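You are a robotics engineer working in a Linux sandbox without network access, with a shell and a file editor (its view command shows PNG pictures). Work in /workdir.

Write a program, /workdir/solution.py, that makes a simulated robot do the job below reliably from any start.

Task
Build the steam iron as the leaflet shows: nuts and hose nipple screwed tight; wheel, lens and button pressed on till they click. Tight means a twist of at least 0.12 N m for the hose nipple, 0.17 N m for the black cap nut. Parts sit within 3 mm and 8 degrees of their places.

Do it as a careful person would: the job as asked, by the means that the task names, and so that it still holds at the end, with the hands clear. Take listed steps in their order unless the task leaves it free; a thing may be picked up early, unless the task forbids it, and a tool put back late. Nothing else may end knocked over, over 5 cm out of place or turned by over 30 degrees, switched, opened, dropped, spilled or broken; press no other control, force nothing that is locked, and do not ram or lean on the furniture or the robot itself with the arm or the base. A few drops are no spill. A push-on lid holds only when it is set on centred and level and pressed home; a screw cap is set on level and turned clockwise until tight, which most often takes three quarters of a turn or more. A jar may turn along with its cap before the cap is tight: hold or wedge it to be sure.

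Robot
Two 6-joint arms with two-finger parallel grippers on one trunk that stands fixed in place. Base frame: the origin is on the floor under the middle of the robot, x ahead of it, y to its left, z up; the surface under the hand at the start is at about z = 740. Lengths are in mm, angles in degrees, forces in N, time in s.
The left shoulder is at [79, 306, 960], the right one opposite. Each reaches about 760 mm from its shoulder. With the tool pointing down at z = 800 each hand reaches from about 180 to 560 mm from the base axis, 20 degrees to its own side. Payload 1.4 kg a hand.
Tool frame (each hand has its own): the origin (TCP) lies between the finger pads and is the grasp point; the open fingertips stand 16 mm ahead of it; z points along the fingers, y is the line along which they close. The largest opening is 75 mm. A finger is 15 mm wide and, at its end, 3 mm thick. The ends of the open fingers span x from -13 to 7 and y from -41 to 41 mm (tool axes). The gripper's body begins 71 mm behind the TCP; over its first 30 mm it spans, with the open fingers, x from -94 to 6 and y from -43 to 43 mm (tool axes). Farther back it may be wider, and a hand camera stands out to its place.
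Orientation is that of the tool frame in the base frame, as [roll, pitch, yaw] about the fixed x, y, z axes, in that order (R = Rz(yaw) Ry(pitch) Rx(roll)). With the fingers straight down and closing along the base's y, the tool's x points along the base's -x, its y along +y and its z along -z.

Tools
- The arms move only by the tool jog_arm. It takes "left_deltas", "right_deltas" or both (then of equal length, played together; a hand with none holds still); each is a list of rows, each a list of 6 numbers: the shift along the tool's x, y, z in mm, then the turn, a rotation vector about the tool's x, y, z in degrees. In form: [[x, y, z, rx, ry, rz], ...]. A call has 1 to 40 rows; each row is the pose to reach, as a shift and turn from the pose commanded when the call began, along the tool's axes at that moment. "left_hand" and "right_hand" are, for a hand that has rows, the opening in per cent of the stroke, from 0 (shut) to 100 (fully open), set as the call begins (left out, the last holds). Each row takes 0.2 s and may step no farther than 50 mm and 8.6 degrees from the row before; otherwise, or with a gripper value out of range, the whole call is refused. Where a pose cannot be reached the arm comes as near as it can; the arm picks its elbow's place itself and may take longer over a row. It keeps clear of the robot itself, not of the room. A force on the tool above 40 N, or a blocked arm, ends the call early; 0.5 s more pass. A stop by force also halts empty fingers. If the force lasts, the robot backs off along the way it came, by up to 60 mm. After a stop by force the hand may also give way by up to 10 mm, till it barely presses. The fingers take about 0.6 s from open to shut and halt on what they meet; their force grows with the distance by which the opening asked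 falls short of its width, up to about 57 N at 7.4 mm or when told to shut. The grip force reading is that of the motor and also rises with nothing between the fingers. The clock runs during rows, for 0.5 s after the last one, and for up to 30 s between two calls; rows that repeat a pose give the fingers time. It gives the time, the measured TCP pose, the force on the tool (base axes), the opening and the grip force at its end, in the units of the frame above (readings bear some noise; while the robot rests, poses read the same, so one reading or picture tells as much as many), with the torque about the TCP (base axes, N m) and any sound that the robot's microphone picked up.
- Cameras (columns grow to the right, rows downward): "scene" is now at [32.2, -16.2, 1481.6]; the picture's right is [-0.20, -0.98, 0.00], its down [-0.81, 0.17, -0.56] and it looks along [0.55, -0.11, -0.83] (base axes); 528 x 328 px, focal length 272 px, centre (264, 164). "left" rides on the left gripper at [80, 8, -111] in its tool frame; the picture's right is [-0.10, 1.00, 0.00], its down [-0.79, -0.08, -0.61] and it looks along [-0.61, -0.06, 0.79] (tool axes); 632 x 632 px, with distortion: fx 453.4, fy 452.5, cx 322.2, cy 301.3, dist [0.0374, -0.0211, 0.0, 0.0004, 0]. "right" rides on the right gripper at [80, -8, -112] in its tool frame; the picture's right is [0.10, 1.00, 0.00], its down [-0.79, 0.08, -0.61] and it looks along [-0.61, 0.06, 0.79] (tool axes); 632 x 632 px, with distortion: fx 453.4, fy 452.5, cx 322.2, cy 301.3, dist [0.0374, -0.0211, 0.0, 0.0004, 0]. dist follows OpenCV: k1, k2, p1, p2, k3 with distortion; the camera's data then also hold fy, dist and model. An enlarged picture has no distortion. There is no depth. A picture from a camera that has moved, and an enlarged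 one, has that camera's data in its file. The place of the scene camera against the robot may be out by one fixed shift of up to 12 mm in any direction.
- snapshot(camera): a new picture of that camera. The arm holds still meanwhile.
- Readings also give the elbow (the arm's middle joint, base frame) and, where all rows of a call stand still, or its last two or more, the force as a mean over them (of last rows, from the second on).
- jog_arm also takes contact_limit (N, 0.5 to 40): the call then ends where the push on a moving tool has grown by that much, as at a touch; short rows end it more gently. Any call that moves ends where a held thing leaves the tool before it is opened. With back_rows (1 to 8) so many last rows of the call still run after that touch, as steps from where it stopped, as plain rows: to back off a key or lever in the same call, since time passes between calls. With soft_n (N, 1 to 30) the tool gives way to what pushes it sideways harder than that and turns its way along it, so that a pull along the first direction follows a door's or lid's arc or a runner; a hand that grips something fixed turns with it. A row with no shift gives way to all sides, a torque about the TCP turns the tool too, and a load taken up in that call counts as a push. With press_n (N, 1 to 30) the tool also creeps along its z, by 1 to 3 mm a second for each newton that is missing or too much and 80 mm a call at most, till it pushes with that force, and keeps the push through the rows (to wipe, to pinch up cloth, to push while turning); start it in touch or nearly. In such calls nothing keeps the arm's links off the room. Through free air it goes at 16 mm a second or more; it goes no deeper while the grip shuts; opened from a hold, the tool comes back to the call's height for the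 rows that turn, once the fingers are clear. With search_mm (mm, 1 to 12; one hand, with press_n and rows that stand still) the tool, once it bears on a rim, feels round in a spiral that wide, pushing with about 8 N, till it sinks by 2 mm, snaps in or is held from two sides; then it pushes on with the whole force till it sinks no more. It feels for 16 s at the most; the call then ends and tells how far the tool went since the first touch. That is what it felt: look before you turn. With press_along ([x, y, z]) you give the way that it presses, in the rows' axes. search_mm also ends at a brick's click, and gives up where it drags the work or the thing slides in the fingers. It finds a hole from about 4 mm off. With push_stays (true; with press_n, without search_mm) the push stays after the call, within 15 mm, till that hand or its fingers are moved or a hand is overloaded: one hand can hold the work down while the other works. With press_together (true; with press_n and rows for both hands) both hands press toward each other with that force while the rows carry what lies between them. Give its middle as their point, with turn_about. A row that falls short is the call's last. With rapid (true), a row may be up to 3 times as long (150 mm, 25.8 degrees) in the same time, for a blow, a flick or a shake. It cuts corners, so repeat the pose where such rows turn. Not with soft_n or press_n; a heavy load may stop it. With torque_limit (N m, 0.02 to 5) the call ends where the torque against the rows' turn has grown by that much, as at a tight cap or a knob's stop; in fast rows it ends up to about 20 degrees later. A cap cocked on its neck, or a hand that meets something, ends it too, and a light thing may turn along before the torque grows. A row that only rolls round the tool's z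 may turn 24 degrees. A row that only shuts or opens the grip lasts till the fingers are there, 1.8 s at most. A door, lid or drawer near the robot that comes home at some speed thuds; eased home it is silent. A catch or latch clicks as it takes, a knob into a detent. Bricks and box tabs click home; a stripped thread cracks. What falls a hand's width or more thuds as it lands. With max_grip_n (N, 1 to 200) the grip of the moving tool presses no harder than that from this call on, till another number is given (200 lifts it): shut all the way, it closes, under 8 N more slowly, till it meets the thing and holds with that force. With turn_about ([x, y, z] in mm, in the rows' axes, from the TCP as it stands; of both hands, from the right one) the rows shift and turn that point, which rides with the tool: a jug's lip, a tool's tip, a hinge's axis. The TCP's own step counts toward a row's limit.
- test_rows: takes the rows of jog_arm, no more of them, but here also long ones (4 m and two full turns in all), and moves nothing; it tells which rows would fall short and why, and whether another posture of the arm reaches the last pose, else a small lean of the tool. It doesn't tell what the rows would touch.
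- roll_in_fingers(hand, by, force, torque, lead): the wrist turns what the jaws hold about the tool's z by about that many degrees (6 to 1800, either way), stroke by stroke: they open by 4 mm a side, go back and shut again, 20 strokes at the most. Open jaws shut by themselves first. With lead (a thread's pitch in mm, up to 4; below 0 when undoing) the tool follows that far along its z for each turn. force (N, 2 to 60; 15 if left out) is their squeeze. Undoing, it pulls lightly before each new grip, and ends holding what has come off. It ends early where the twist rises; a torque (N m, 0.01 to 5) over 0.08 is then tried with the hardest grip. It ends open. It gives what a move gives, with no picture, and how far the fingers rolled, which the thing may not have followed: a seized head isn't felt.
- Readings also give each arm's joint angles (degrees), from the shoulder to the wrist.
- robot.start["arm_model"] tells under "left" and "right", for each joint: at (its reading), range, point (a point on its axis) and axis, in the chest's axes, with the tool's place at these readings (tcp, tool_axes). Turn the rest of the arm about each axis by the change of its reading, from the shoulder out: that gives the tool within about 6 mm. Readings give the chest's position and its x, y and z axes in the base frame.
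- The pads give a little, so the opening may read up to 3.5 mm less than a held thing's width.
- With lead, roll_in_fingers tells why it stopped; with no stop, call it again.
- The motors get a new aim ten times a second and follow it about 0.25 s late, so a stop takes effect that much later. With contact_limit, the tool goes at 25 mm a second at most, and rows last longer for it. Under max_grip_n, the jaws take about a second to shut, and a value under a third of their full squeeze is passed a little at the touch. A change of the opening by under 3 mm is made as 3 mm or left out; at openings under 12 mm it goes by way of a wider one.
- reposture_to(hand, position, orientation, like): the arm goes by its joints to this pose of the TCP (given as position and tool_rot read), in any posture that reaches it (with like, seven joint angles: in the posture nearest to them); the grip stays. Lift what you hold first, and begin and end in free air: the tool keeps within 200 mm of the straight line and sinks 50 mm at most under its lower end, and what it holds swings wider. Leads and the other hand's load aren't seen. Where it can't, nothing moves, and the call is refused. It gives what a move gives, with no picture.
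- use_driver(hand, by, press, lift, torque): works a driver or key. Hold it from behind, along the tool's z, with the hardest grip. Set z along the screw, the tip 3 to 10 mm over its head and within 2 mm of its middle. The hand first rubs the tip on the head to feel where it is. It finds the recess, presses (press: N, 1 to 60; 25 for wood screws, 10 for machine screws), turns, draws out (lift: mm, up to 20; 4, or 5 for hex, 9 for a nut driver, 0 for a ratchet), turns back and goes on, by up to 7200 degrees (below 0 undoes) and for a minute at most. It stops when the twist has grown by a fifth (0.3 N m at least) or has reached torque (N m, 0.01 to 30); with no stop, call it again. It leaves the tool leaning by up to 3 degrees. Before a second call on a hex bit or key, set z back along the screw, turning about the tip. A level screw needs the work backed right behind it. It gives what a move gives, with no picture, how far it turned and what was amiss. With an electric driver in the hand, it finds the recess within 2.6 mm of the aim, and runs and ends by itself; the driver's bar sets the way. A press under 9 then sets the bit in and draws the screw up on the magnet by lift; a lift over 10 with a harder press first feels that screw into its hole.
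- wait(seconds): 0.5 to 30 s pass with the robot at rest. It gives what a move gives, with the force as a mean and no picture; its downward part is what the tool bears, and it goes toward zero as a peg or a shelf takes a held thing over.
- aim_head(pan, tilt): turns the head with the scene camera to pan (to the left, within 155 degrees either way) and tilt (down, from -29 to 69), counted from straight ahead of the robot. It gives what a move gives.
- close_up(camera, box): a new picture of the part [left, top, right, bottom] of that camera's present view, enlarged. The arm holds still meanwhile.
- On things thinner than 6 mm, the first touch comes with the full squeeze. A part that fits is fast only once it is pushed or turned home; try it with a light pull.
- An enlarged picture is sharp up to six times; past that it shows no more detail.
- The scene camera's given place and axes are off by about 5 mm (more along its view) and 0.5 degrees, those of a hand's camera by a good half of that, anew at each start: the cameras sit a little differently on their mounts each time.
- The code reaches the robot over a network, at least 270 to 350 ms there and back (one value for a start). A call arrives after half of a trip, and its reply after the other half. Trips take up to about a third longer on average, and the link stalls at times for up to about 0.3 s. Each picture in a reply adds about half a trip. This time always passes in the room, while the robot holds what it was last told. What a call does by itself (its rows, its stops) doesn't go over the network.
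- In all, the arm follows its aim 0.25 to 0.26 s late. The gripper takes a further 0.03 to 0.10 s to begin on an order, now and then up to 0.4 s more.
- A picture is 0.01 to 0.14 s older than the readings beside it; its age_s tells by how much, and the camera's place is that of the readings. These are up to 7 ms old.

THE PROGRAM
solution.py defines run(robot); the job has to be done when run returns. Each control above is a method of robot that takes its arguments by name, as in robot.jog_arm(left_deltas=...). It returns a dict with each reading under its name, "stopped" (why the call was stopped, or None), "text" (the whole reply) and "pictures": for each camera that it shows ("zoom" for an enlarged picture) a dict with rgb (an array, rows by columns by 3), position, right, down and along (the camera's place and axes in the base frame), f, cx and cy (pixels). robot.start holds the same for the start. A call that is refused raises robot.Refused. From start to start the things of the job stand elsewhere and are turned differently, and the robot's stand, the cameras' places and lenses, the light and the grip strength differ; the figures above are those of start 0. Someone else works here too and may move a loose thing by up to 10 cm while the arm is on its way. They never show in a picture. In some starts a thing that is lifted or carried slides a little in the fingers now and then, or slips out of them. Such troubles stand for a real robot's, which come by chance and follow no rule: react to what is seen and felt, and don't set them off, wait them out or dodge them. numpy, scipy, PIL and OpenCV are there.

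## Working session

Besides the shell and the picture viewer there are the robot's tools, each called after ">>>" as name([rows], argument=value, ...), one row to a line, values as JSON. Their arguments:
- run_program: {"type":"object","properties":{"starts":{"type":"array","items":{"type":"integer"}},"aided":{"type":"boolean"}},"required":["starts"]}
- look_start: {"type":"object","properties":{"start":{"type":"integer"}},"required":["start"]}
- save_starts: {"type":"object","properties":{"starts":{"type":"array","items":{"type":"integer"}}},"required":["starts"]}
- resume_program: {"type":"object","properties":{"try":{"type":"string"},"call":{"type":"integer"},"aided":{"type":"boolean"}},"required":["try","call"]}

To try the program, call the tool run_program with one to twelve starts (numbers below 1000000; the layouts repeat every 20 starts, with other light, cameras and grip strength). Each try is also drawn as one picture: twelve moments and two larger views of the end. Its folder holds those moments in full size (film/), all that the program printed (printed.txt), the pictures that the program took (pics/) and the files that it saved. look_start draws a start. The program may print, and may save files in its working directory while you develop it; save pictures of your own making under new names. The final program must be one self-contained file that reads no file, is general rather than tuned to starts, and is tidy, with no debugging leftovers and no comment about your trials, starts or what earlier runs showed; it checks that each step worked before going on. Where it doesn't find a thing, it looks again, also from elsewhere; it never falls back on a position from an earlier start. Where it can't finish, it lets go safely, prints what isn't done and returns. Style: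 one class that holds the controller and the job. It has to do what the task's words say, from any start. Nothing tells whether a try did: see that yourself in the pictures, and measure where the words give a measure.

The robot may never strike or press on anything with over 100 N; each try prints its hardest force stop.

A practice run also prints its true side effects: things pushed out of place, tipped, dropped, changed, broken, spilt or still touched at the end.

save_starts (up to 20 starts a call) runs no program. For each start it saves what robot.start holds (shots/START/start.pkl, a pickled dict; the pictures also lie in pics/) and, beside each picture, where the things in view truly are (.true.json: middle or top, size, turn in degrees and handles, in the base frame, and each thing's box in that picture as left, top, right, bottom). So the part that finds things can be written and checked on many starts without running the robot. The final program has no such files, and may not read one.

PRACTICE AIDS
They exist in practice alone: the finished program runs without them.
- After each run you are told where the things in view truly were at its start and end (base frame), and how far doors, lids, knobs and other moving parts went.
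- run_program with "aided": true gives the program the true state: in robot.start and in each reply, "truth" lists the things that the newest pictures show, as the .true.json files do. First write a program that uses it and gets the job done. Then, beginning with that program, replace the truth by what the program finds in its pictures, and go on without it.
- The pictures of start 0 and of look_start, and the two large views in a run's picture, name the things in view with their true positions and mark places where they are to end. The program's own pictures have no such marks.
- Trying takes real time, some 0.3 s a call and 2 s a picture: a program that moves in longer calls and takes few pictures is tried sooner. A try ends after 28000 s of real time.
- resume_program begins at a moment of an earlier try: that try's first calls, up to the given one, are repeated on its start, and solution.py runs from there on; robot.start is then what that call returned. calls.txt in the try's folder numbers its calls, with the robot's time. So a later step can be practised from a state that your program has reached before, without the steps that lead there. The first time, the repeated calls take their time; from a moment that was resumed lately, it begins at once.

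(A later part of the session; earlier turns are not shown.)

```bash
cd /workdir && cat src/h_robot.py | sed -n 1,520p
```

```text
# ----------------------------------------------------------------------------- the controller and the job

CLEAR = STUD_TOP + 20
# How far a part that would hide the iron is held to the side while the iron is sought.
ASIDE = {'cover': 95, 'handle': 45}
# Where a part is aimed, from its seat, in one trial after the other, and how much of the earlier misses is made up for.
TRIALS = ((0, 0, 0), (0, 0, 0.6), (0, 0, 0), (0, 0, 0.9), (0.8, 0, 0.3), (-0.4, 0.7, 0.3), (-0.4, -0.7, 0.3))
# The force in N that takes a part home, by the way that its step ends.
PUSH = {'snap': 24, 'push': 16, 'screw': 4}
# For each joint: how far it trails its command, how far it hangs off it, and its play against the motor.
FRICTION = np.radians([[0.62, 0], [1.3, -0.22], [0.87, -0.19], [0.84, 0], [0.85, 0], [0.77, 0]])
PLAY = np.radians([0.18, 0.03, 0.03, 0.1, 0.11, 0.07])
# The weight of the heavier parts in N, and how far each joint gives under a N mm.
WEIGHT = {'element': 1.4, 'plate': 1.9, 'cover': 2.7, 'handle': 0.6}
GIVE = 1e-3 / np.array([80, 80, 80, 10, 10, 10])
# The most that friction in the wrist adds to the reading of a twist, in N m.
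WRIST_DRAG = 0.17
# The readings' error: a pose that holds only nearby, offsets of the joints, and a shift of the whole arm.
NEARBY = spread(1.2, 1.2, 1.2, 0.35, 0.35, 0.35)
ERROR = block_diag(NEARBY, np.radians(1.6) ** 2 * np.eye(6), np.diag([100.0, 100.0, 9.0]))


class IronBuilder:
    def __init__(self, robot):
        self.robot, self.reading = robot, robot.start
        self.command = {hand: self.read(hand) for hand in SIDE}
        self.angles = {hand: joints(hand, self.read(hand)) for hand in SIDE}
        self.error, self.error_doubt = {}, {}
        self.doubt_readings()
        self.friction = {hand: FRICTION.copy() for hand in SIDE}
        self.friction_doubt = {hand: np.tile(np.radians(0.18) ** 2 * np.eye(2), (6, 1, 1)) for hand in SIDE}
        self.frames, self.shapes, self.doubts = {}, {}, {}
        self.fixtures, self.views = [(ROBOT, np.eye(4))], {}
        self.edge = self.top = self.bare = None
        self.parked, self.watching, self.unladen, self.hold = set(), set(), {}, None
        self.disturbed, self.trouble_at = set(), np.array([400.0, 0.0, TABLE])
        self.done, self.snapped, self.let_go_at = 0, False, 0.0

    # ------------------------------------------------------------------------- the arms

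    def call(self, tool, **arguments):
        reply = getattr(self.robot, tool)(**arguments)
        self.snapped |= re.search('heard:.*(snap|click)', reply['text']) is not None
        if 'left_position' in reply:
            self.reading = reply
            for hand in SIDE:
                motors = joints(hand, self.read(hand))
                self.angles[hand] = self.angles[hand].clip(motors - PLAY, motors + PLAY)
        return reply

    def read(self, hand):
        R = Rotation.from_euler('xyz', self.reading[hand + '_tool_rot'], degrees=True)
        return pose(self.reading[hand + '_position'], R.as_matrix())

    def width(self, hand):
        return self.reading[hand + '_gripper_width']

    def doubt_readings(self):
        for hand in SIDE:
            self.error[hand], self.error_doubt[hand] = np.zeros(len(ERROR)), ERROR.copy()

    def tool(self, hand, error=None):
        """Where the tool truly is, as far as the readings' error is known."""
        error = self.error[hand] if error is None else error
        return pose(error[12:]) @ nudged(forward(hand, self.angles[hand] + error[6:12]), error[:6])

    def aim(self, hand, T):
        """What the joints read when the tool is truly at T."""
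        error, T = self.error[hand], np.array(T)
        T[..., :3, 3] -= error[:3] + error[12:]
        T[..., :3, :3] = Rotation.from_rotvec(-error[3:6]).as_matrix() @ T[..., :3, :3]
        return joints(hand, T) - error[6:12]

    def effort(self, hand, T):
        return strain(self.aim(hand, T))

    def sag(self, hand, angles):
        """How far the joints give under what the hand holds."""
        return sum(WEIGHT.get(kind_of(name), 0) * slopes(lambda q: forward(hand, q) @ self.frames[name][1], angles)[2]
                   for name in self.carried(hand)) * GIVE

    def resync(self, hand):
        """Makes the command known again after a call that chose its own end."""
        angles = self.angles[hand] + self.friction[hand][:, 1] + self.sag(hand, self.angles[hand])
        T = forward(hand, angles.clip(JOINT_LOW - 0.05, JOINT_HIGH + 0.05))
        self.command[hand] = self.read(hand)
        with contextlib.suppress(self.robot.Refused):
            self.call('reposture_to', hand=hand, position=T[:3, 3].tolist(),
                      orientation=Rotation.from_matrix(T[:3, :3]).as_euler('xyz', degrees=True).tolist())
            self.command[hand] = T

    def jog(self, hand, poses, opening=None, **options):
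        """Commands these poses, a row each, and gives the last reply."""
        rows, last = [], self.command[hand]
        for T in poses:
            change = gap(last, T)
            rows += [nudged(last, share * change) for share in np.linspace(0, 1, int(span(change) / 48) + 2)[1:]]
            last = T
        if opening is not None:
            options[hand + '_hand'] = float(np.clip(opening / 0.75, 0, 100))
        for first in range(0, len(rows), 40):
            twists = [pose_twist(inverse(self.command[hand]) @ T) for T in rows[first:first + 40]]
            options[hand + '_deltas'] = [np.r_[t[:3], np.degrees(t[3:])].round(3).tolist() for t in twists]
            reply = self.call('jog_arm', **options)
            self.command[hand] = rows[first + len(twists) - 1]
            if 'out of reach' in reply['text']:
                reply = dict(reply, stopped='out of reach')
            if reply['stopped']:
                self.resync(hand)
                break
        self.parked.discard(hand)
        self.watching.discard(hand)
        return reply

    def drive(self, hand, goals, opening=None, learn=True, **options):
        """Takes the joints through their goals, leading each by its friction band."""
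        band, hang = self.friction[hand].T
        start = self.angles[hand]
        reached, sense, commands = start, np.zeros(6), []
        for goal in goals:
            driven = np.abs(goal - reached) > np.where((goal - reached) * sense > 0, 0, np.radians(0.12))
            self.angles[hand] = np.where(driven & ((goal - reached) * sense < 0), reached, self.angles[hand])
            sense = np.where(driven, np.sign(goal - reached), sense)
            reached = np.where(driven, goal, reached)
            commands.append(forward(hand, reached + sense * band + hang + self.sag(hand, reached)))
        reply = self.jog(hand, commands + commands[-1:], opening, **options)
        if learn and not reply['stopped'] and reached[2] > np.radians(42):
            lag = joints(hand, self.command[hand]) - self.angles[hand] - self.sag(hand, reached)
            for k in np.flatnonzero(np.abs(reached - goals[max(len(goals) - 4, 0)] if len(goals) > 3 else reached - start) > np.radians(0.5)):
                sight, doubt = np.array([sense[k], 1.0]), self.friction_doubt[hand][k]
                variance = sight @ doubt @ sight + np.radians(0.2) ** 2
                gain, bound = doubt @ sight / variance, 2 * np.sqrt(variance)
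                self.friction[hand][k] += gain * np.clip(lag[k] - sight @ self.friction[hand][k], -bound, bound)
                doubt += np.diag(np.radians([0.02, 0.04]) ** 2) - np.outer(gain, sight @ doubt)
        return reply

    def follow(self, hand, *legs, speed=42.0, last=1.5, opening=None, **options):
        """Runs along legs of true poses and slows down between them."""
        goals = []
        for leg in legs:
            path = self.aim(hand, leg)
            goals += paced(hand, path.clip(JOINT_LOW - 0.03, JOINT_HIGH + 0.03), speed, last if leg is legs[-1] else 8.0)
        reply = self.drive(hand, goals, opening, **options)
        if reply['stopped']:
            raise RuntimeError('the %s arm was stopped: %s' % (hand, reply['stopped']))
        return reply

    def move(self, hand, goal, **options):
        return self.follow(hand, line(self.tool(hand), goal), **options)

    def miss(self, hand, goal, point, long=False, swinging=False):
        """The weighted error of a point that rides with the tool, and how the joints change it.

        With swinging, it is the error that is left once the shoulder has taken the point to the goal's height.
        """
        J = slopes(lambda angles: forward(hand, angles) @ pose(point), self.angles[hand])
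        if swinging:
            J[:2] -= np.outer(J[:2, 1] / J[2, 1], J[2])
        J *= np.array([1, 1, 0.15 if swinging else 0.45, 20, 20, 48 if long else 4])[:, None]
        return J @ (self.aim(hand, goal) - self.angles[hand]), J

    def settle(self, hand, goal, tolerance, *measure):
        """Corrects what friction left over, with those joints that do it best."""
        for _ in range(5):
            miss, J = self.miss(hand, goal, *measure)
            if np.linalg.norm(miss) < tolerance:
                return
            scatter = (J ** 2).sum(0) * np.radians([0.1, 0.18, 0.25, 0.18, 0.13, 0.14]) ** 2
            ways = []
            for chosen in map(np.array, list(itertools.product((False, True), repeat=6))[1:]):
                step = np.zeros(6)
                step[chosen] = np.linalg.solve(J[:, chosen].T @ J[:, chosen] + 300 * np.eye(chosen.sum()), miss @ J[:, chosen])
                step = (self.angles[hand] + step).clip(JOINT_LOW - 0.03, JOINT_HIGH + 0.03) - self.angles[hand]
                ways.append((((miss - J @ step) ** 2).sum() + 0.6 * scatter[chosen].sum() + 300 * step @ step, step))
            step = min(ways, key=lambda way: way[0])[1]
            run_up = np.sign(step) * np.maximum(np.abs(step), np.radians(0.55))
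            shares = (0.6, 0.3, 0) if np.allclose(run_up, step) else (1, 1, 0.6, 0.3, 0)
            self.drive(hand, [self.angles[hand] + step - share * run_up for share in shares])

    def carried(self, hand):
        return [name for name in self.shapes if self.frames[name][0] == hand]

    def aloft(self, hand, T, height, fits=lambda T: True):
        """T raised to a height, and drawn in as far as it takes for the arm to reach it and for it to fit."""
        T = lifted(T, max(height - T[2, 3], 0))
        inward = pose(-4 * unit((T[:3, 3] - arm_base(hand)) * [1, 1, 0]))
        for _ in range(60):
            if self.aim(hand, T)[2] > JOINT_LOW[2] and fits(T):
                break
            T = inward @ T
        return T

    def route(self, hand, goal):
        """The legs of a way up, over everything, past the leaflet and down to the goal."""
        bulk = np.vstack([gripper_shape(75)['skin']]
                         + [apply(self.frames[name][1], self.shapes[name]['skin']) for name in self.carried(hand)])
        tall = solid_world([body for body in self.fixtures if body[0] is LEAFLET] or [(ROBOT, np.eye(4))])['solids']
        start = self.tool(hand)
        height = TABLE + CLEAR - min((bulk @ T[2, :3]).min() for T in (start, goal))
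        up, down = ([self.aloft(hand, T, z) for z in np.linspace(T[2, 3], max(height, T[2, 3]), 20)] for T in (start, goal))
        over = [self.aloft(hand, forward(hand, q), height, lambda T: distance(tall, apply(T, bulk), 15) >= 15)
                for q in np.linspace(joints(hand, up[-1]), joints(hand, down[-1]), 40)]
        over = up[-1:] + over + down[-1:]
        return [leg for leg in (up, over, down[::-1]) if leg is over or span(gap(leg[0], leg[-1])) > 1]

    def travel(self, hand, goal, opening=None):
        for other in set(SIDE) - self.parked - {hand}:
            self.park(other)
        self.follow(hand, *self.route(hand, goal), opening=opening)
        self.renew_nearby(hand)

    def renew_nearby(self, hand):
        """Drops that part of the readings' error which held only where the hand was."""
        self.error[hand][:6] = self.error_doubt[hand][:6] = self.error_doubt[hand][:, :6] = 0
        self.error_doubt[hand][:6, :6] = NEARBY

    def park(self, hand):
        """Takes an arm out of the other's way and out of the head camera's view."""
        self.follow(hand, *self.route(hand, tool_pose((130, 590 * SIDE[hand], 950), np.radians(70) * SIDE[hand])), last=8.0)
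        self.parked.add(hand)

    def rise(self, hand, height):
        T = self.tool(hand)
        self.follow(hand, [self.aloft(hand, T, z) for z in np.linspace(T[2, 3], height, 20)], speed=25.0, last=5.0)

    def push(self, hand, force, **options):
        """Pushes straight down for a moment."""
        self.call('jog_arm', press_n=force, press_along=(-self.read(hand)[2, :3]).tolist(), **options,
                  **{hand + '_deltas': [[0] * 6] * 10})
        self.resync(hand)

    def set_fingers(self, hand, opening):
        self.jog(hand, [self.command[hand]], opening)

    def relax(self, hand):
        """Stops pushing."""
        self.drive(hand, [self.angles[hand]])

    def open_fingers(self, hand, opening):
        self.friction[hand], self.friction_doubt[hand] = self.unladen.pop(hand, (self.friction[hand], self.friction_doubt[hand]))
        self.relax(hand)
        self.set_fingers(hand, opening)

    # ------------------------------------------------------------------------- the eyes

    def where(self, name):
        return world_pose(self.frames, name)

    def add(self, name, parent, T, doubt):
        self.frames[name], self.shapes[name], self.doubts[name] = (parent, T), SHAPES[kind_of(name)], doubt

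    def forget(self, name):
        del self.frames[name], self.shapes[name], self.doubts[name]

    def loose(self):
        return [name for name in self.shapes if self.frames[name][0] is None and name != IRON]

    def assembly(self):
        return [name for name in self.shapes if IRON in lineage(self.frames, name)]

    def world(self, without=()):
        """Everything that stands on the table, as one shape."""
        return solid_world(self.fixtures + [(shape, self.where(name)) for name, shape in self.shapes.items()
                                            if name not in without and self.frames[name][0] not in SIDE])

    def tray_under(self, point):
        for shape, T in self.fixtures:
            if shape is TRAY and (np.abs(apply(inverse(T), point)[:2]) < (160, 133)).all():
                return T
        return None

    def floor(self, point):
        return TABLE if self.tray_under(point) is None else TRAY_FLOOR

    def find_mount(self, hand):
        """Places a hand's camera on its tool by the fingers that it sees."""
        picture, camera = self.robot.start['pictures'][hand], hand + ' camera'
        frames = {hand: (None, np.eye(4)), camera: (hand, inverse(self.read(hand)) @ camera_pose(picture))}
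        view = make_view(picture, camera)
        self.frames.update(fit(frames, {hand: finger_outline(self.width(hand))}, [(view, hand)],
                               {camera: spread(3, 3, 3, 0.3, 0.3, 0.3)}, [(view, [hand])])[0])
< truncated lines 284-293 >
... / zoom / 2).clip(0, size - size / zoom)
        return make_view(self.close_up(camera, corner, size / zoom), view['frame'])

    def close_up(self, camera, corner, size):
        return self.call('close_up', camera=camera, box=np.r_[corner, corner + size].round(1).tolist())['pictures']['zoom']

    def in_view(self, view, name):
        uv, local = project(view, self.where(view['frame']), apply(self.where(name), self.shapes[name]['skin']))
        inside = (uv > 0).all(1) & (uv < view['size']).all(1) & (local[:, 2] > 40) & (local[:, 2] < 1000)
        return inside.mean() > 0.1

    def error_slopes(self, hand):
        """How the tool moves, along its own axes, with each part of the readings' error."""
        back = self.tool(hand)[:3, :3].T
        return block_diag(back, back) @ slopes(lambda error: self.tool(hand, error), self.error[hand])

    def leeway(self, name):
        """How far a body may have been pushed, or have slid in the fingers."""
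        parent, T = self.frames[name]
        if parent in SIDE:
            return carried_doubt(inverse(T), spread(3, 0.3, 3, 1, 6, 1))
        yaw = 4 * (kind_of(name) in LONG)
        return spread(1, 1, 4, 1, 1, yaw / 4) if parent else spread(6, 6, 0, 0, 0, yaw)

    def drift(self, name):
        """How far a frame may get from where it was seen, by the next look."""
        if name == 'scene camera':
            return spread(0.6, 0.6, 0.6, 0.05, 0.05, 0.05)
        long, parent = kind_of(name) in LONG, self.frames[name][0]
        if parent is None:
            return spread(0.6, 0.6, 0, 0, 0, 0.3 * long)
        return spread(0.2, 0.2, 0.05, 0.03, 0.03, 0.15 * long) if parent == IRON else spread(0.2, 0.2, 0.2, 0.15, 0.3, 0.15)

    def look(self, hand, wanted, spot=None, zoom=3.0):
        """Fits the hand and all that it sees to new pictures, and tells whether the wanted bodies were found.

        A spot is also seen enlarged: from the hand, from the head, and from the other hand if that is a witness.
        """
        self.frames.update({arm: (None, self.tool(arm)) for arm in SIDE})
        error, doubt, G = self.error[hand], self.error_doubt[hand], self.error_slopes(hand)
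        doubt[:6, :6] += NEARBY / 12
        self.snapshot(hand)
        views, arms = [self.views[hand]], [hand]
        if spot is not None:
            arms += self.watching - {hand}
            views += [self.enlarge(arm, spot, zoom) for arm in arms] + [self.enlarge('scene', spot, 6)]
        priors = {arm: self.error_slopes(arm) @ self.error_doubt[arm] @ self.error_slopes(arm).T for arm in arms}
        shapes = {**self.shapes, **{arm: gripper_shape(round(self.width(arm))) for arm in SIDE}}
        sights = [(view, name) for view in views for name in self.shapes
                  if self.frames[name][0] in (None, IRON, hand) and self.in_view(view, name)]
        searches = []
        for view in views:
            names = sorted((name for seen_in, name in sights if seen_in is view), key=lambda name: -len(shapes[name]['skin']))
            searches += [(view, [name for name in names if self.frames[name][0] != hand])]
            searches += [(view, [name]) for name in names if view is views[0] and self.frames[name][0] != IRON
                         or self.frames[name][0] == hand and kind_of(name) in LONG]
        trusting = [(view, names) for view, names in searches if names != self.carried(hand)]
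        moving = {frame for view, name in sights for frame in lineage(self.frames, name) + [view['frame']]}
        results = []
        for shifted, sought in (((), searches), ((), trusting), (wanted, searches))[::1 if self.carried(hand) else 2]:
            free = {name: self.doubts[name] + (self.leeway(name) if name in shifted else 0)
                    for name in sorted(moving & set(self.doubts))}
            frames, support, doubts = fit(self.frames, shapes, sights, {**priors, **free}, sought)
            shares = [share_found(frames, sights, support, name) for name in wanted]
            self.note(hand, frames, shapes, sights, support, shares)  #dev
            results.append((min(shares) - 0.03 * bool(shifted), frames, doubts))
            if min(shares) > 0.6:
                break
        share, frames, doubts = max(results, key=lambda result: result[0])
        if share > 0.43:
            aside = set(self.loose()) - set(wanted)
            self.frames.update({name: frame for name, frame in frames.items() if name not in aside})
            gain = doubt @ G.T @ np.linalg.inv(priors[hand])
            doubt -= gain @ (priors[hand] - doubts[hand]) @ gain.T
            for _ in range(3):
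                error += gain @ pose_twist(inverse(self.tool(hand)) @ frames[hand][1])
            self.doubts.update({name: left + self.drift(name) for name, left in doubts.items() if name not in {*SIDE, *aside}})
        return share > 0.43

    def find(self, hand, wanted, spot=None, zoom=3.0):
        closer = apply(self.where(wanted[-1]), self.shapes[wanted[-1]]['skin'].mean(0)), 1.8 if kind_of(wanted[-1]) in LONG else 3.0
        if not (self.look(hand, wanted, spot, zoom) or spot is None and self.look(hand, wanted, *closer)):
            raise RuntimeError('the %s is not seen where it was' % ' or the '.join(map(kind_of, wanted)))

    def viewpoints(self, hand, point, distance, tilts):
        """The tool poses that point at a point from a distance, the easiest first."""
        tools = np.array([tool_pose(point, yaw, tilt) @ pose((0, 0, -distance))
                          for yaw in np.radians(range(0, 360, 10)) for tilt in np.radians(tilts)])
        efforts, world = self.effort(hand, tools) + np.abs(self.aim(hand, tools)[:, 4:]).sum(1) / 4, self.world()
        return [tools[k] for k in np.argsort(efforts)
                if np.isfinite(efforts[k]) and clearance(gripper_shape(75), tools[k], world, 30) >= 30]

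    def call_witness(self, hand):
        """Has the other hand watch the iron from the side, while this one works over it."""
        other, = set(SIDE) - {hand}
        centre, gripper = apply(self.where(IRON), (0, 0, STEPS[self.done][2] - 20)), gripper_shape(75)
        busy = solid_world([(gripper, self.tool(hand)), (WORKROOM, self.where(IRON))])
        head_ray = unit((centre - self.where('scene camera')[:3, 3])[:2])

        def cost(T):
            eye = apply(T, self.frames[other + ' camera'][1][:3, 3])
            hidden = blocked(gripper, apply(inverse(self.tool(hand)), eye), apply(inverse(self.tool(hand)), [centre]), 10)
            return self.effort(other, T) + 2 * abs(T[:2, 2] @ head_ray) + 2 * T[2, 2] ** 2 + 5 * hidden[0]

        tools = [T for distance in (240, 290) for T in self.viewpoints(other, centre, distance, (40, 52))
                 if (T[1, 3] - centre[1]) * SIDE[other] > 100 and clearance(gripper, T, busy, 45) >= 45]
        if tools and other not in self.watching:
            self.log('witness', min(tools, key=cost)[:3, 2:].T, np.degrees(self.aim(other, min(tools, key=cost))))  #dev
            self.follow(other, *self.route(other, min(tools, key=cost)), opening=75)
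            self.renew_nearby(other)
            if self.look(other, [IRON], centre, 1.8):
                self.watching.add(other)

    def head_map(self):
        """A map of the table within the arms' reach, from enlarged head pictures."""
        for hand in sorted(set(SIDE) - self.parked):
            self.park(hand)
        self.call('aim_head', pan=0, tilt=58)
        head, size = camera_pose(self.snapshot('scene')), self.views['scene']['size']
        self.frames['scene camera'], self.doubts['scene camera'] = (None, head), spread(7, 7, 7, 0.5, 0.5, 0.5)
        uv = project(self.views['scene'], head, spots((190, 850), (-680, 680), TRAY_FLOOR))[0]
        low, high, tile = uv.min(0).clip(0), uv.max(0).clip(None, size), size / 4
        counts = np.ceil((high - low) / (tile - 3)).astype(int)
        corners = itertools.product(*(np.linspace(a, b, n) for a, b, n in zip(low, high - tile, counts)))
        return table_map([self.close_up('scene', corner, tile) for corner in corners], head)

    def survey(self):
        """Finds the table's edge, the trays, the leaflet, the iron and the parts that are still loose."""
        view, camera = self.head_map()
        colours = colour_maps(view['image'])
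        bench = max(blobs(colours['ground'] > 0.5, 9, 0), key=cv2.contourArea)
        free = cv2.fillConvexPoly(np.zeros(view['image'].shape[:2], np.uint8), cv2.convexHull(bench), 1)
        self.edge = near_edge(bench)
        self.fixtures = [(ROBOT, np.eye(4))] + [(TRAY, T) for T in find_trays(colours, camera[:3, 3])]
        paper = (np.maximum(colours['white'], colours['steel']) > 0.5) & (free > 0)
        for outline in sorted((b for b in blobs(paper, 15, 8000) if b[:, 1].min() < 100), key=len)[-1:]:
            self.fixtures.append((LEAFLET, near_edge(outline)))
            cv2.fillPoly(free, [outline], 0)
        before = [(kind_of(name), self.where(name)[:2, 3]) for name in self.loose() if name not in self.disturbed]
        first, self.top = IRON not in self.shapes, free.copy()
        for name in self.loose():
            self.forget(name)
        self.find_iron(view, camera, colours, free)
        for kind in SWATCHES:
            names = [name for name in names_of(kind) if name not in self.shapes]
            z = TRAY_FLOOR + RIB_HEIGHT * (kind == 'washer')
            guesses = likely_poses(view, camera, colours, kind, z, free > 0, len(names) + 2) if names else []
            found = sorted((refined(view, camera, kind, T, score, {}) for score, T in guesses), key=lambda found: -found[0])
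            self.log('survey', kind, [(round(float(score), 2), T[:2, 3].round().tolist()) for score, T in found]) if names else 0  #dev
            for name, (score, T) in zip(names, found):
                if score > 0.3:
                    paint(free, view, camera, T, SHAPES[kind], 0)
                    self.add_loose(name, T, camera[:3, 3])
        self.disturbed = {name for name in self.loose() if not first and not any(
            kind == kind_of(name) and np.linalg.norm(place - self.where(name)[:2, 3]) < 10 for kind, place in before)}
        self.bare = cv2.blur(np.where(free, colours['ground'], 1) * self.top, (15, 15)) > 0.4

    def find_iron(self, view, camera, colours, free):
        """Finds the iron by the large parts that it bears, or near where it stood last."""
        fitted = {name: self.frames[name][1] for name in self.assembly() if name != IRON}
        marks = {kind_of(name): T for name, T in fitted.items() if kind_of(name) in ('cover', 'handle')} or {IRON: np.eye(4)}
        guesses = [(0.6, self.where(IRON))] if fitted else []
        for kind, place in marks.items():
            found = likely_poses(view, camera, colours, kind, TABLE + place[2, 3], free > 0, 4)
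            guesses += [(0.6 if fitted else score, lifted(T, -place[2, 3])) for score, T in found]
        found = [refined(view, camera, IRON, T, score, fitted) for score, T in guesses]
        self.log('survey iron', [(round(float(score), 2), T[:2, 3].round().tolist(), round(np.degrees(yaw_of(T)))) for score, T in found])  #dev
        score, T = max(found, key=lambda found: found[0], default=(0, None))
        if score < 0.25:
            raise RuntimeError('the iron was not found')
        self.add(IRON, None, T, spread(3, 3, 0.1, 0.05, 0.05, 2))
        for name in self.assembly():
            paint(free, view, camera, self.where(name), self.shapes[name], 0)

    def add_loose(self, name, T, eye):
        """Takes note of a part that was seen from eye as if it stood in a tray."""
        tray, on_rib = self.tray_under(T[:3, 3]), kind_of(name) == 'washer'
        if tray is None:
            T, on_rib = pose((T[:3, 3] - eye) * (TABLE - T[2, 3]) / (T[2, 3] - eye[2])) @ T, False
        if on_rib:
            self.fixtures.append((RIB, level(T[:3, 3], yaw_of(tray))))
        self.add(name, None, T, spread(3, 3, 4 if on_rib else 0.1, 0.05, 0.05, 2 * (kind_of(name) in LONG)))

    def maps(self):
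        """Maps of the table: from the head, then from a hand over the place of the last trouble and over the rest."""
        yield self.head_map()
        places = [self.trouble_at, self.where(IRON)[:3, 3]] + [T[:3, 3] for shape, T in self.fixtures if shape is TRAY]
        for place in places:
            hand = self.approach(np.r_[place[:2], TABLE], 230)
            if hand:
                self.snapshot(hand)
                self.frames[hand] = (None, self.tool(hand))
                picture = self.close_up(hand, np.zeros(2), self.views[hand]['size'])
                view, camera = table_map([picture], self.where(hand + ' camera'))
                seen = view['seen'].astype(np.uint8)
                paint(seen, view, camera, self.tool(hand), dict(hulls=gripper_shape(75, 0.08)['hulls'][:8]), 0)
                yield dict(view, seen=seen > 0), camera

    def approach(self, point, distance):
        """Points the hand that does it with most ease at a point; gives that hand, or None."""
        ways = [(self.effort(hand, T) + extra / 40 + 2 * (hand in self.parked), hand, T) for hand in SIDE for extra in (0, 50, 110)
                for T in self.viewpoints(hand, point, distance + extra, (0, 13, 24, 35, 48))[:1]]
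        if ways:
            _, hand, T = min(ways, key=lambda way: way[0])
            self.travel(hand, T, 75)
            return hand
        return None

    def search(self, name):
        """Seeks a part that may lie anywhere and anyhow, by its colours, and tells whether it was found."""
        kind, world = kind_of(name), self.world()
        tints = set(SWATCHES[kind]) - {'ground'}
        for view, camera in self.maps():
            colours, eye, found = colour_maps(view['image']), camera[:3, 3], []
            evidence = (np.max([colours[tint] for tint in tints], 0) * self.top * view['seen']).astype(np.float32)
            known = np.ones(evidence.shape, np.float32)
            for other in self.shapes:
                if tints & set(SWATCHES[kind_of(other)]):
                    paint(known, view, camera, self.where(other), self.shapes[other], 0.25)
            evidence *= cv2.erode(known, np.ones((7, 7), np.uint8))
            for pixel in peaks(evidence, radius_of(SHAPES[kind]), 5):
                target = map_points(pixel[1], pixel[0])
                floor = support_along(world, eye, np.r_[target[:2], self.floor(target)])
                guesses = covering_poses(view, camera, evidence, kind, pixel, floor)
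                found.append((guesses[0][0] - np.linalg.norm((target - self.trouble_at)[:2]) / 3000, guesses))
            self.log('search', name, [(round(score, 2), guesses[0][1][:3, 3].round().tolist()) for score, guesses in found])  #dev
            for score, guesses in sorted(found, key=lambda found: -found[0])[:3]:
                if score > 0.1 and self.examine(name, [guess[1:] for guess in guesses[:50]]):
```

```bash
cd /workdir && sed -n 280,296p src/h_robot.py; echo ......; sed -n 520,860p src/h_robot.py
```

```text
        frames = {hand: (None, np.eye(4)), camera: (hand, inverse(self.read(hand)) @ camera_pose(picture))}
        view = make_view(picture, camera)
        self.frames.update(fit(frames, {hand: finger_outline(self.width(hand))}, [(view, hand)],
                               {camera: spread(3, 3, 3, 0.3, 0.3, 0.3)}, [(view, [hand])])[0])

    def snapshot(self, camera):
        picture = self.call('snapshot', camera=camera)['pictures'][camera]
        self.views[camera] = make_view(picture, camera + ' camera')
        return picture

    def enlarge(self, camera, point, zoom):
        """A close-up about a point."""
        view, size = self.views[camera], self.views[camera]['size']
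        corner = (project(view, self.where(view['frame']), point)[0] - size / zoom / 2).clip(0, size - size / zoom)
        return make_view(self.close_up(camera, corner, size / zoom), view['frame'])

    def close_up(self, camera, corner, size):
......
                if score > 0.1 and self.examine(name, [guess[1:] for guess in guesses[:50]]):
                    return True
        return False

    def examine(self, name, guesses):
        """Looks at a loose part from nearby, finds which of the guessed poses it has, and tells whether it is there."""
        kind, shape = kind_of(name), SHAPES[kind_of(name)]
        self.add(name, None, guesses[0][0], resting_doubt(*guesses[0]))
        centre = apply(guesses[0][0], middle_of(shape))
        hand = self.approach(centre, 45 + radius_of(shape))
        if hand:
            self.frames.update({arm: (None, self.tool(arm)) for arm in SIDE})
            self.snapshot(hand)
            views = [self.views[hand], self.enlarge(hand, centre, 1.5 if kind in LONG else 2.5), self.enlarge('scene', centre, 4)]
            shapes = {**self.shapes, hand: gripper_shape(75)}
            prior = self.error_slopes(hand) @ self.error_doubt[hand] @ self.error_slopes(hand).T
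            results = []
            self.keep(hand, name, views, guesses, prior)  #dev
            for T, flat in guesses:
                frames, support, _ = fit({**self.frames, name: (None, T)}, shapes, [(view, name) for view in views],
                                         {hand: prior, name: resting_doubt(T, flat)}, [(view, [name]) for view in views])
                share = sum(share * count / (count + 15) for share, count in support) / len(views)
                results.append((share + 0.03 * flat * (1 + (T[2, 2] > 0.9)), frames[name][1], flat))
            results.sort(key=lambda result: -result[0])
            self.log('examine', name, [(round(s, 2), round(np.degrees(lean_of(T))), flat) for s, T, flat in results[:6]], results[0][1][:3, 2:].T)  #dev
            self.truth_of(name)  #dev
            self.add(name, None, results[0][1], resting_doubt(*results[0][1:]) / 4)
            self.disturbed.discard(name)
            if results[0][0] > 0.42 and self.look(hand, [name], centre, 1.5 if kind in LONG else 2.5):
                return True
        self.forget(name)
        return False

    # ------------------------------------------------------------------------- choosing the way

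    def part_for(self, index):
        """The part for a step: the one that is under way, or else the nearest of its kind, set upright if it fell."""
        kind = KINDS[index]
        for _ in range(8):
            names = [name for name in self.shapes if kind_of(name) == kind]
            begun = [name for name in names if self.frames[name][0] in SIDE or name in self.assembly()[index + 1:]]
            loose = sorted((name for name in names if self.frames[name][0] is None), key=lambda name: self.where(name)[0, 3])
            if begun:
                return begun[0]
            if not loose:
                if not self.search(min(set(names_of(kind)) - set(names))):
                    raise RuntimeError('no %s was found' % kind)
                continue
            name, T = loose[0], self.where(loose[0])
            if name in self.disturbed:
                middle = apply(T, middle_of(self.shapes[name]))
                floor = np.r_[middle[:2], self.floor(middle)]
                self.examine(name, [(lying(self.shapes[name], R, floor), flat) for R, flat in attitudes(kind, [yaw_of(T)])])
            elif lean_of(T) > np.radians(1.5) or T[2, 3] > self.floor(T[:3, 3]) + 14:
                self.set_upright(name)
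            else:
                return name
        raise RuntimeError('the %s does not stand upright' % kind)

    def takings(self, name):
        """By hand, hold and spin: the cost of gripping a part where it stands."""
        grips, widths, costs, _ = holds(kind_of(name))
        tools, world, fixtures = self.where(name) @ spins(kind_of(name)) @ grips[:, None], self.world(), self.world(self.shapes)
        efforts = {hand: self.effort(hand, tools) + self.effort(hand, lifted(tools, 12)) for hand in SIDE}
        room = np.full(tools.shape[:2], np.inf)
        for k in zip(*np.nonzero(np.isfinite(np.minimum(*efforts.values())))):
            room[k] = costs[k[0]] + crowding(tools[k], opening_for(widths[k[0]], 5.5), world, TABLE)
            room[k] += crowding(tools[k], widths[k[0]], fixtures, TABLE) if np.isfinite(room[k]) else 0
        return {hand: room + efforts[hand] for hand in SIDE}

    def puttings(self, index, irons):
        """By hand, pose of the iron, hold and spin: the cost of putting a step's part on."""
        tools, costs = seatings(index)
        able = np.isfinite(costs)
        low = irons[:, None] @ tools[able]
        high = lifted(low, CLEAR - STEPS[index][1][2])
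        body = (low[..., 0, :] @ np.c_[cuboid((-94, 108), (-40, 40), (-110,)), np.ones(4)].T).min(-1)
        result = {hand: np.full((len(irons), *costs.shape), np.inf) for hand in SIDE}
        for hand in SIDE:
            result[hand][:, able] = np.where(body > 180, costs[able], np.inf) + self.effort(hand, low) + self.effort(hand, high)
        return result

    def choose_station(self):
        """The place of the iron at which the remaining steps are done with the least strain."""
        now, world = self.where(IRON), self.world(self.assembly())
        places = [self.edge @ level((x, y - self.edge[1, 3], 0), np.radians(yaw))
                  for x in range(55, 240, 20) for y in range(-240, 241, 20) for yaw in range(-180, 180, 15)]
        places = np.array([now] + [T for T in places if apply(inverse(self.edge) @ T, SHAPES[IRON]['skin'])[:, 0].min() > -8
                                   and clearance(SHAPES[IRON], T, world, 15) >= 15])
        total = np.array([0] + [2 + 0.3 * abs(wrap(yaw_of(T) - yaw_of(now))) for T in places[1:]])
        for index in range(self.done, len(STEPS)):
            kind, putting = STEPS[index][0], self.puttings(index, places)
            ways = [8 + (holds(kind)[2] + putting[hand].min(2)).min(1) for hand in SIDE]
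            for name in [name for name in self.loose() if kind_of(name) == kind][:1]:
                ways += [(taking.min(1) + putting[hand].min(2)).min(1) for hand, taking in self.takings(name).items()]
            total += np.min(ways, 0).clip(None, 60)
            if kind in TIGHT:
                total += 20 / (0.3 + np.max([(putting[hand][:, 0] < 4).sum(1) for hand in SIDE], 0))
        self.log('station cost', total[0], total.min())  #dev
        return places[total.argmin()]

    def choose_way(self, name):
        """The cost, hand, hold and spin for taking a part straight to its seat."""
        taking, putting = self.takings(name), self.puttings(self.done, self.where(IRON)[None])
        totals = {hand: taking[hand] + putting[hand][0].min(1)[:, None] for hand in SIDE}
        return min((total.min(), hand, *np.unravel_index(total.argmin(), total.shape)) for hand, total in totals.items())

    def free_places(self, name):
        """By place and spin: the poses in which a part can stand on the bare table or in a tray."""
        kind, shape, world = kind_of(name), self.shapes[name], self.world([name])
        places = [level((x, y, self.floor((x, y, 0))), yaw) for x in range(240, 620, 30) for y in range(-630, 631, 30)
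                  for yaw in np.radians(range(0, 360, 20) if kind in LONG else [0])]
        places = [T for T in places if lies_on(self.bare, apply(T, shape['skin'][::5])) and clearance(shape, T, world, 22) >= 22
                  and apply(inverse(self.edge) @ T, shape['skin'])[:, 0].min() > 20]
        return np.reshape(places, (-1, 1, 4, 4)) @ spins(kind)

    def choose_stop(self, name, taking, putting=None):
        """The cost, hand, hold and place for setting a part down on the bare table, on its way to its seat.

        taking and putting give, by hand and hold, what the ways to this stop and from it cost at their other ends.
        """
        kind, now, places = kind_of(name), self.where(name), self.free_places(name)
        (grips, widths, costs, _), world = holds(kind), self.world([name])
        index = max(self.done, KINDS.index(kind))
        putting = putting or {hand: cost[0].min(1) for hand, cost in self.puttings(index, self.where(IRON)[None]).items()}
        tools = places[:, None] @ grips[:, None]
        efforts = {hand: self.effort(hand, tools) + self.effort(hand, lifted(tools, 50)) for hand in SIDE}
        onward = np.min([efforts[hand] + (costs + putting[hand])[:, None] for hand in SIDE], 0)
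        best = (np.inf,)
        for hand in SIDE:
            arrival = efforts[hand] + taking[hand][:, None]
            totals = arrival.min((1, 2)) + onward.min((1, 2)) + np.linalg.norm(places[:, 0, :2, 3] - now[:2, 3], axis=1) / 300
            for k in np.argsort(totals):
                if totals[k] < best[0]:
                    (hold, spin), _ = both = [np.unravel_index(cost[k].argmin(), cost[k].shape) for cost in (arrival, onward)]
                    room = sum(crowding(tools[k][way], opening_for(widths[way[0]], 5.5), world, TABLE) for way in both)
                    best = min(best, (totals[k] + room, hand, hold, places[k, spin]), key=lambda way: way[0])
        return best

    def choose_release(self, name, ways):
        """The cost, hand, grip, width and pose for letting go of a part so that it stands or can be stood up next.

        ways lists the cost, hand, grip and width for each way to hold it.
        """
        kind, world, places = kind_of(name), self.world([name]), self.free_places(name).reshape(-1, 4, 4)
        far = np.linalg.norm(places[:, :2, 3] - self.where(name)[:2, 3], axis=1) / 300
        far += np.min([np.abs(np.linalg.norm((places[:, :3, 3] - arm_base(hand))[:, :2], axis=1) - 400) for hand in SIDE], 0) / 100
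        options = []
        for cost, hand, grip, width in ways:
            for T, extra, stands in releases(kind, grip, width):
                again = places @ tool_pose(apply(T, middle_of(self.shapes[name])), np.arctan2(-T[1, 2], -T[0, 2]), np.radians(42)) @ pose(-PAD)
                totals = cost + extra + far + self.effort(hand, places @ T @ grip) + self.effort(hand, lifted(places @ T @ grip, 50))
                if not stands and kind not in LONG:
                    totals += np.min([self.effort(arm, again) for arm in SIDE], 0)
                options += [(totals[k], hand, grip, width, places[k] @ T, [] if stands or kind in LONG else [again[k]])
                            for k in np.argsort(totals)[:150] if np.isfinite(totals[k])]
        best = (np.inf,)
        for total, hand, grip, width, T, again in sorted(options, key=lambda option: option[0])[:4000]:
            if total < best[0]:
                total += sum(crowding(tool, opening_for(width, 6), world, self.floor(T[:3, 3]) - 4) for tool in [T @ grip] + again)
                best = min(best, (total, hand, grip, width, T), key=lambda way: way[0])
        return best

    # ------------------------------------------------------------------------- carrying

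    def take(self, hand, name, hold, spin):
        """Grips a part that stands on the table or in a tray."""
        grips, widths, _, _ = holds(kind_of(name))
        self.frames[name] = (None, self.where(name) @ spins(kind_of(name))[spin])
        self.grasp(hand, name, grips[hold], widths[hold])
        self.hold = hold

    def grasp(self, hand, name, grip, width):
        """Brings the tool to a pose in a loose part's frame, by sight, and shuts the fingers."""
        kind, T = kind_of(name), self.where(name) @ grip
        out = unit(UP - T[2, 1] * T[:3, 1])
        rise = ((apply(self.where(name), self.shapes[name]['skin']) - T[:3, 3]) @ out).max() + 22

        def over(T, height):
            return self.aloft(hand, pose(out * height) @ T, 0)

        def above():
            G = self.error_slopes(hand)[:3]
            return over(self.where(name) @ grip, rise + min(3 * np.sqrt(np.trace(G @ self.error_doubt[hand] @ G.T)), 60))

        self.travel(hand, above(), opening_for(width, 5.5))
        for _ in range(3):
            self.find(hand, [name], self.where(name)[:3, 3] if kind == 'washer' else None)
            if span(gap(self.tool(hand), above())) < 16:
                break
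            self.move(hand, above())
        goal, floor = self.where(name) @ grip, self.floor(self.where(name)[:3, 3])
        goal = lifted(goal, max(floor - 0.5 - apply(goal, fingertips(width))[:, 2].min(), 0))
        path = [over(goal, height) for height in np.linspace(rise, 0, 12)]
        self.move(hand, path[0], speed=14.0)
        self.settle(hand, path[0], 2.5, PAD)
        self.follow(hand, path, speed=14.0)
        self.settle(hand, goal, 1.4, PAD)
        if self.tool(hand)[2, 3] > goal[2, 3] + 4:
            raise RuntimeError('the fingers did not get down to the %s' % kind)
        self.set_fingers(hand, 0)
        if not max(width - 4, 1.5) < self.width(hand) < width + 2.5:
            raise RuntimeError('the %s was missed' % kind)
        self.hold, self.unladen[hand] = None, (self.friction[hand].copy(), self.friction_doubt[hand].copy())
        self.friction_doubt[hand][1:5, 1, 1] += np.radians(0.4) ** 2 * (kind in LONG)
        slid = (inverse(self.where(name) @ grip) @ self.tool(hand))[:3, 3] * [1, 0, 1]
        self.add(name, hand, inverse(grip @ pose(slid)), carried_doubt(grip, spread(1.5, 0.3, 1.5, 0.8, 3, 0.8)))

    def set_down(self, hand, name, place):
        """Lowers a held part to a place on the table, and lets go of it."""
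        self.move(hand, self.aloft(hand, lifted(place, -2) @ inverse(self.frames[name][1]), 0), speed=6.0, learn=False)
        self.add(name, None, place, spread(6, 6, 0, 0, 0, 5 * (kind_of(name) in LONG)))
        self.open_fingers(hand, opening_for(self.width(hand), 12 if name == IRON else 6))
        self.rise(hand, apply(place, self.shapes[name]['skin'])[:, 2].max() + 40)

    def stop_over(self, hand, name, place):
        """Carries a held part to a place on the table."""
        self.travel(hand, lifted(place, 35) @ inverse(self.frames[name][1]))
        self.look(hand, [name])
        self.settle(hand, lifted(place, 35) @ inverse(self.frames[name][1]), 4.0, PAD)
        self.set_down(hand, name, place)
        if self.hold is None:
            self.disturbed.add(name)
        else:
            self.find(hand, [name])

    def set_upright(self, name):
        """Picks up a part that has fallen and sets it down as nearly upright as the gripper allows."""
        kind, T, world, ways = kind_of(name), self.where(name), self.world([name]), []
        floor, whole = self.floor(T[:3, 3]), self.world()
        for grip, width in zip(*clutches(kind)):
            tool = T @ grip
            if tool[2, 2] < -0.55 and abs(tool[2, 1]) < (0.6 if kind in LONG else 0.14):
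                rise = max(floor - 0.5 - apply(tool, fingertips(width))[:, 2].min(), 0)
                tool = lifted(tool, rise)
                efforts = {hand: self.effort(hand, tool) + self.effort(hand, lifted(tool, 25)) for hand in SIDE}
                if min(efforts.values()) < np.inf and (rise < 5 or kind == 'washer'):
                    cost = crowding(tool, opening_for(width, 5.5), whole, floor - 2) + crowding(tool, width, world, floor - 2)
                    cost += rise / 3 + 8 * tool[2, 1] ** 2 + (np.pi - lean_of(tool)) ** 2 + np.linalg.norm(grip[:2, 3]) / 25 * (kind in LONG)
                    ways += [(cost + efforts[hand], hand, inverse(T) @ tool, width) for hand in SIDE if cost + efforts[hand] < np.inf]
        way = self.choose_release(name, sorted(ways, key=lambda way: way[0])[:120])
        self.log('upright', name, len(ways), *way[:2], *([np.degrees(np.pi - lean_of(T @ way[2])), np.degrees(lean_of(way[4])), way[4][:3, 3]] if len(way) > 1 else []))  #dev
        if not np.isfinite(way[0]):
            raise RuntimeError('the %s cannot be picked up where it lies' % kind)
        _, hand, grip, width, place = way
        self.grasp(hand, name, grip, width)
        self.stop_over(hand, name, place)

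    def relay(self, name, limit=np.inf, putting=None):
        """Moves a loose part to a better place on the table if that costs less than limit; tells whether it did."""
        taking = self.takings(name)
        way = self.choose_stop(name, {hand: taking[hand].min(1) for hand in SIDE}, putting)
        self.log('stop', *way[:3], way[-1][:2, 3] if len(way) > 1 else '')  #dev
        if way[0] < limit:
            _, hand, hold, place = way
            self.take(hand, name, hold, taking[hand][hold].argmin())
            self.stop_over(hand, name, place)
        return way[0] < limit

    def fetch(self, name):
        """Takes a part up, by way of a stop on the table if that spares the arms much strain."""
        for stops in range(3):
            cost, hand, hold, spin = self.choose_way(name)
            self.log('way', name, cost, hand, hold, spin)  #dev
            if cost < 9 or stops == 2 or not self.relay(name, cost - 4):
                break
        if not np.isfinite(cost):
            raise RuntimeError('the %s cannot be brought to its seat' % kind_of(name))
        self.take(hand, name, hold, spin)

    def rake(self, hand, name):
        """Draws a part that stands too far off nearer, in the loop of the element."""
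        hook, inward = self.part_for(0), bearing(hand, self.where(name)[:3, 3]) + np.pi
        if not np.isfinite(self.takings(hook)[hand][RAKE, 0]):
            costs = np.where(np.arange(len(holds('element')[0])) == RAKE, 0, np.inf)
            if not self.relay(hook, putting={arm: costs if arm == hand else costs + np.inf for arm in SIDE}):
                raise RuntimeError('there is no room to take the element as a rake')
        self.take(hand, hook, RAKE, 0)
        world = self.world([name])

        def loop_at(shift, pitch, height=6.0):
            T = level(self.where(name)[:3, 3] + shift + UP * height, inward) @ pose(R=turn(1, -np.radians(pitch))) @ pose((-LOOP_X, 0, 0))
            lift = next((z for z in range(0, 10, 2) if clearance(self.shapes[hook], lifted(T, z), world, 0) >= 0), 10)
            return lifted(T, lift) @ inverse(self.frames[hook][1])

        draws = [turn(2, inward + angle)[:, 0] * length for angle in np.radians(range(-30, 31, 10)) for length in range(10, 81, 4)]
        draws = [draw for draw in draws if all(clearance(self.shapes[name], pose(share * draw) @ self.where(name), world, 2) >= 2
                                               for share in np.linspace(0.1, 1, 10))]
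        draw = min(draws, key=lambda draw: np.linalg.norm(self.where(name)[:3, 3] + draw - arm_base(hand)), default=None)
        if draw is None:
            raise RuntimeError('there is no room to draw the %s nearer' % kind_of(name))
        short = 4 * turn(2, inward)[:, 0]
        pitch = next((pitch for pitch in (10, 8, 6, 4) if self.aim(hand, loop_at(short, pitch))[2] > np.radians(42)), 2)
        self.log('rake', self.where(name)[:3, 3], draw, pitch, [(p, round(np.degrees(self.aim(hand, loop_at(short, p))[2])), round(apply(loop_at(short, p) @ self.frames[hook][1], (-68, 0, 4))[2] - TABLE)) for p in (2, 4, 6, 8, 10)], round(apply(loop_at(draw + LOOP_SLACK * unit(draw), 12) @ self.frames[hook][1], (-68, 0, 4))[2] - TABLE))  #dev
        self.travel(hand, loop_at(short, pitch, 75))
        for height in (75, 58):
            self.settle(hand, loop_at(short, pitch, height), 2.5, apply(self.frames[hook][1], (LOOP_X, 0, 0)))
            self.find(hand, [name, hook], self.where(name)[:3, 3] + UP * 30, 1.8)
        for height in (58, 27):
            self.move(hand, loop_at(short, pitch, height), speed=8.0)
            self.settle(hand, loop_at(short, pitch, height), 2.0, apply(self.frames[hook][1], (LOOP_X, 0, 0)))
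        self.move(hand, loop_at(short, pitch), speed=5.0, learn=False)
        self.move(hand, loop_at(draw + LOOP_SLACK * unit(draw), 12), speed=5.0, learn=False)
        self.move(hand, loop_at(draw, 12), speed=5.0, learn=False)
        self.move(hand, loop_at(draw, 12, 65), speed=8.0)
        self.add(name, None, pose(draw) @ self.where(name), spread(6, 6, 0, 0, 0, 0))
        self.find(hand, [name], self.where(name)[:3, 3] + UP * 30, 1.8)
        self.put_aside()

    def gather(self):
        """Brings the thermostat within easy reach, while the element is still at hand as a rake."""
        name = self.part_for(KINDS.index('thermostat'))
        for _ in range(4):
            place = self.where(name)[:3, 3]
            hand = min(SIDE, key=lambda hand: np.linalg.norm(place - arm_base(hand)))
            if np.linalg.norm((place - arm_base(hand))[:2]) < 675:
                return
            self.travel(hand, self.aloft(hand, tool_pose(place, bearing(hand, place), np.radians(35)), TABLE + 110), 30)
            self.find(hand, [name])
            if not self.relay(name):
                self.rake(hand, name)

    def shift_iron(self):
        """Takes the iron by a stud to where it is built best, in as many goes as the arms need."""
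        goal, (grips, _, _, firm) = self.choose_station(), holds(IRON)
        for _ in range(5):
            now = self.where(IRON)
            if span(gap(now, goal)) < 18:
                return
            taking, world, ways = self.takings(IRON), self.world(self.assembly()), [(np.inf,)]
            swing = wrap(yaw_of(goal) - yaw_of(now))
            for share, turning in itertools.product((1, 0.75, 0.5, 0.3), (swing, swing - np.copysign(2 * np.pi, swing))):
                path = np.array([level(now[:3, 3] + s * (goal - now)[:3, 3], yaw_of(now) + s * turning)
                                 for s in np.linspace(0, share, 25)])
                if clearance(SHAPES[IRON], path[-1], world, 8) < 8:
                    continue
                for lift, hand in itertools.product((3, 30, 75), SIDE):
                    if min(clearance(SHAPES[IRON], lifted(T, max(lift - 15, 0)), world, 8) for T in path[2:]) >= 8:
                        costs = taking[hand][:, 0] + self.effort(hand, lifted(path, lift)[:, None] @ grips).max(0)
                        costs[(firm & (self.done < 7)) != (lift > 3)] = np.inf
                        ways.append((costs.min() + 14 * (1 - share) + abs(turning) + lift / 25, hand, costs.argmin(), lift, path))
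```

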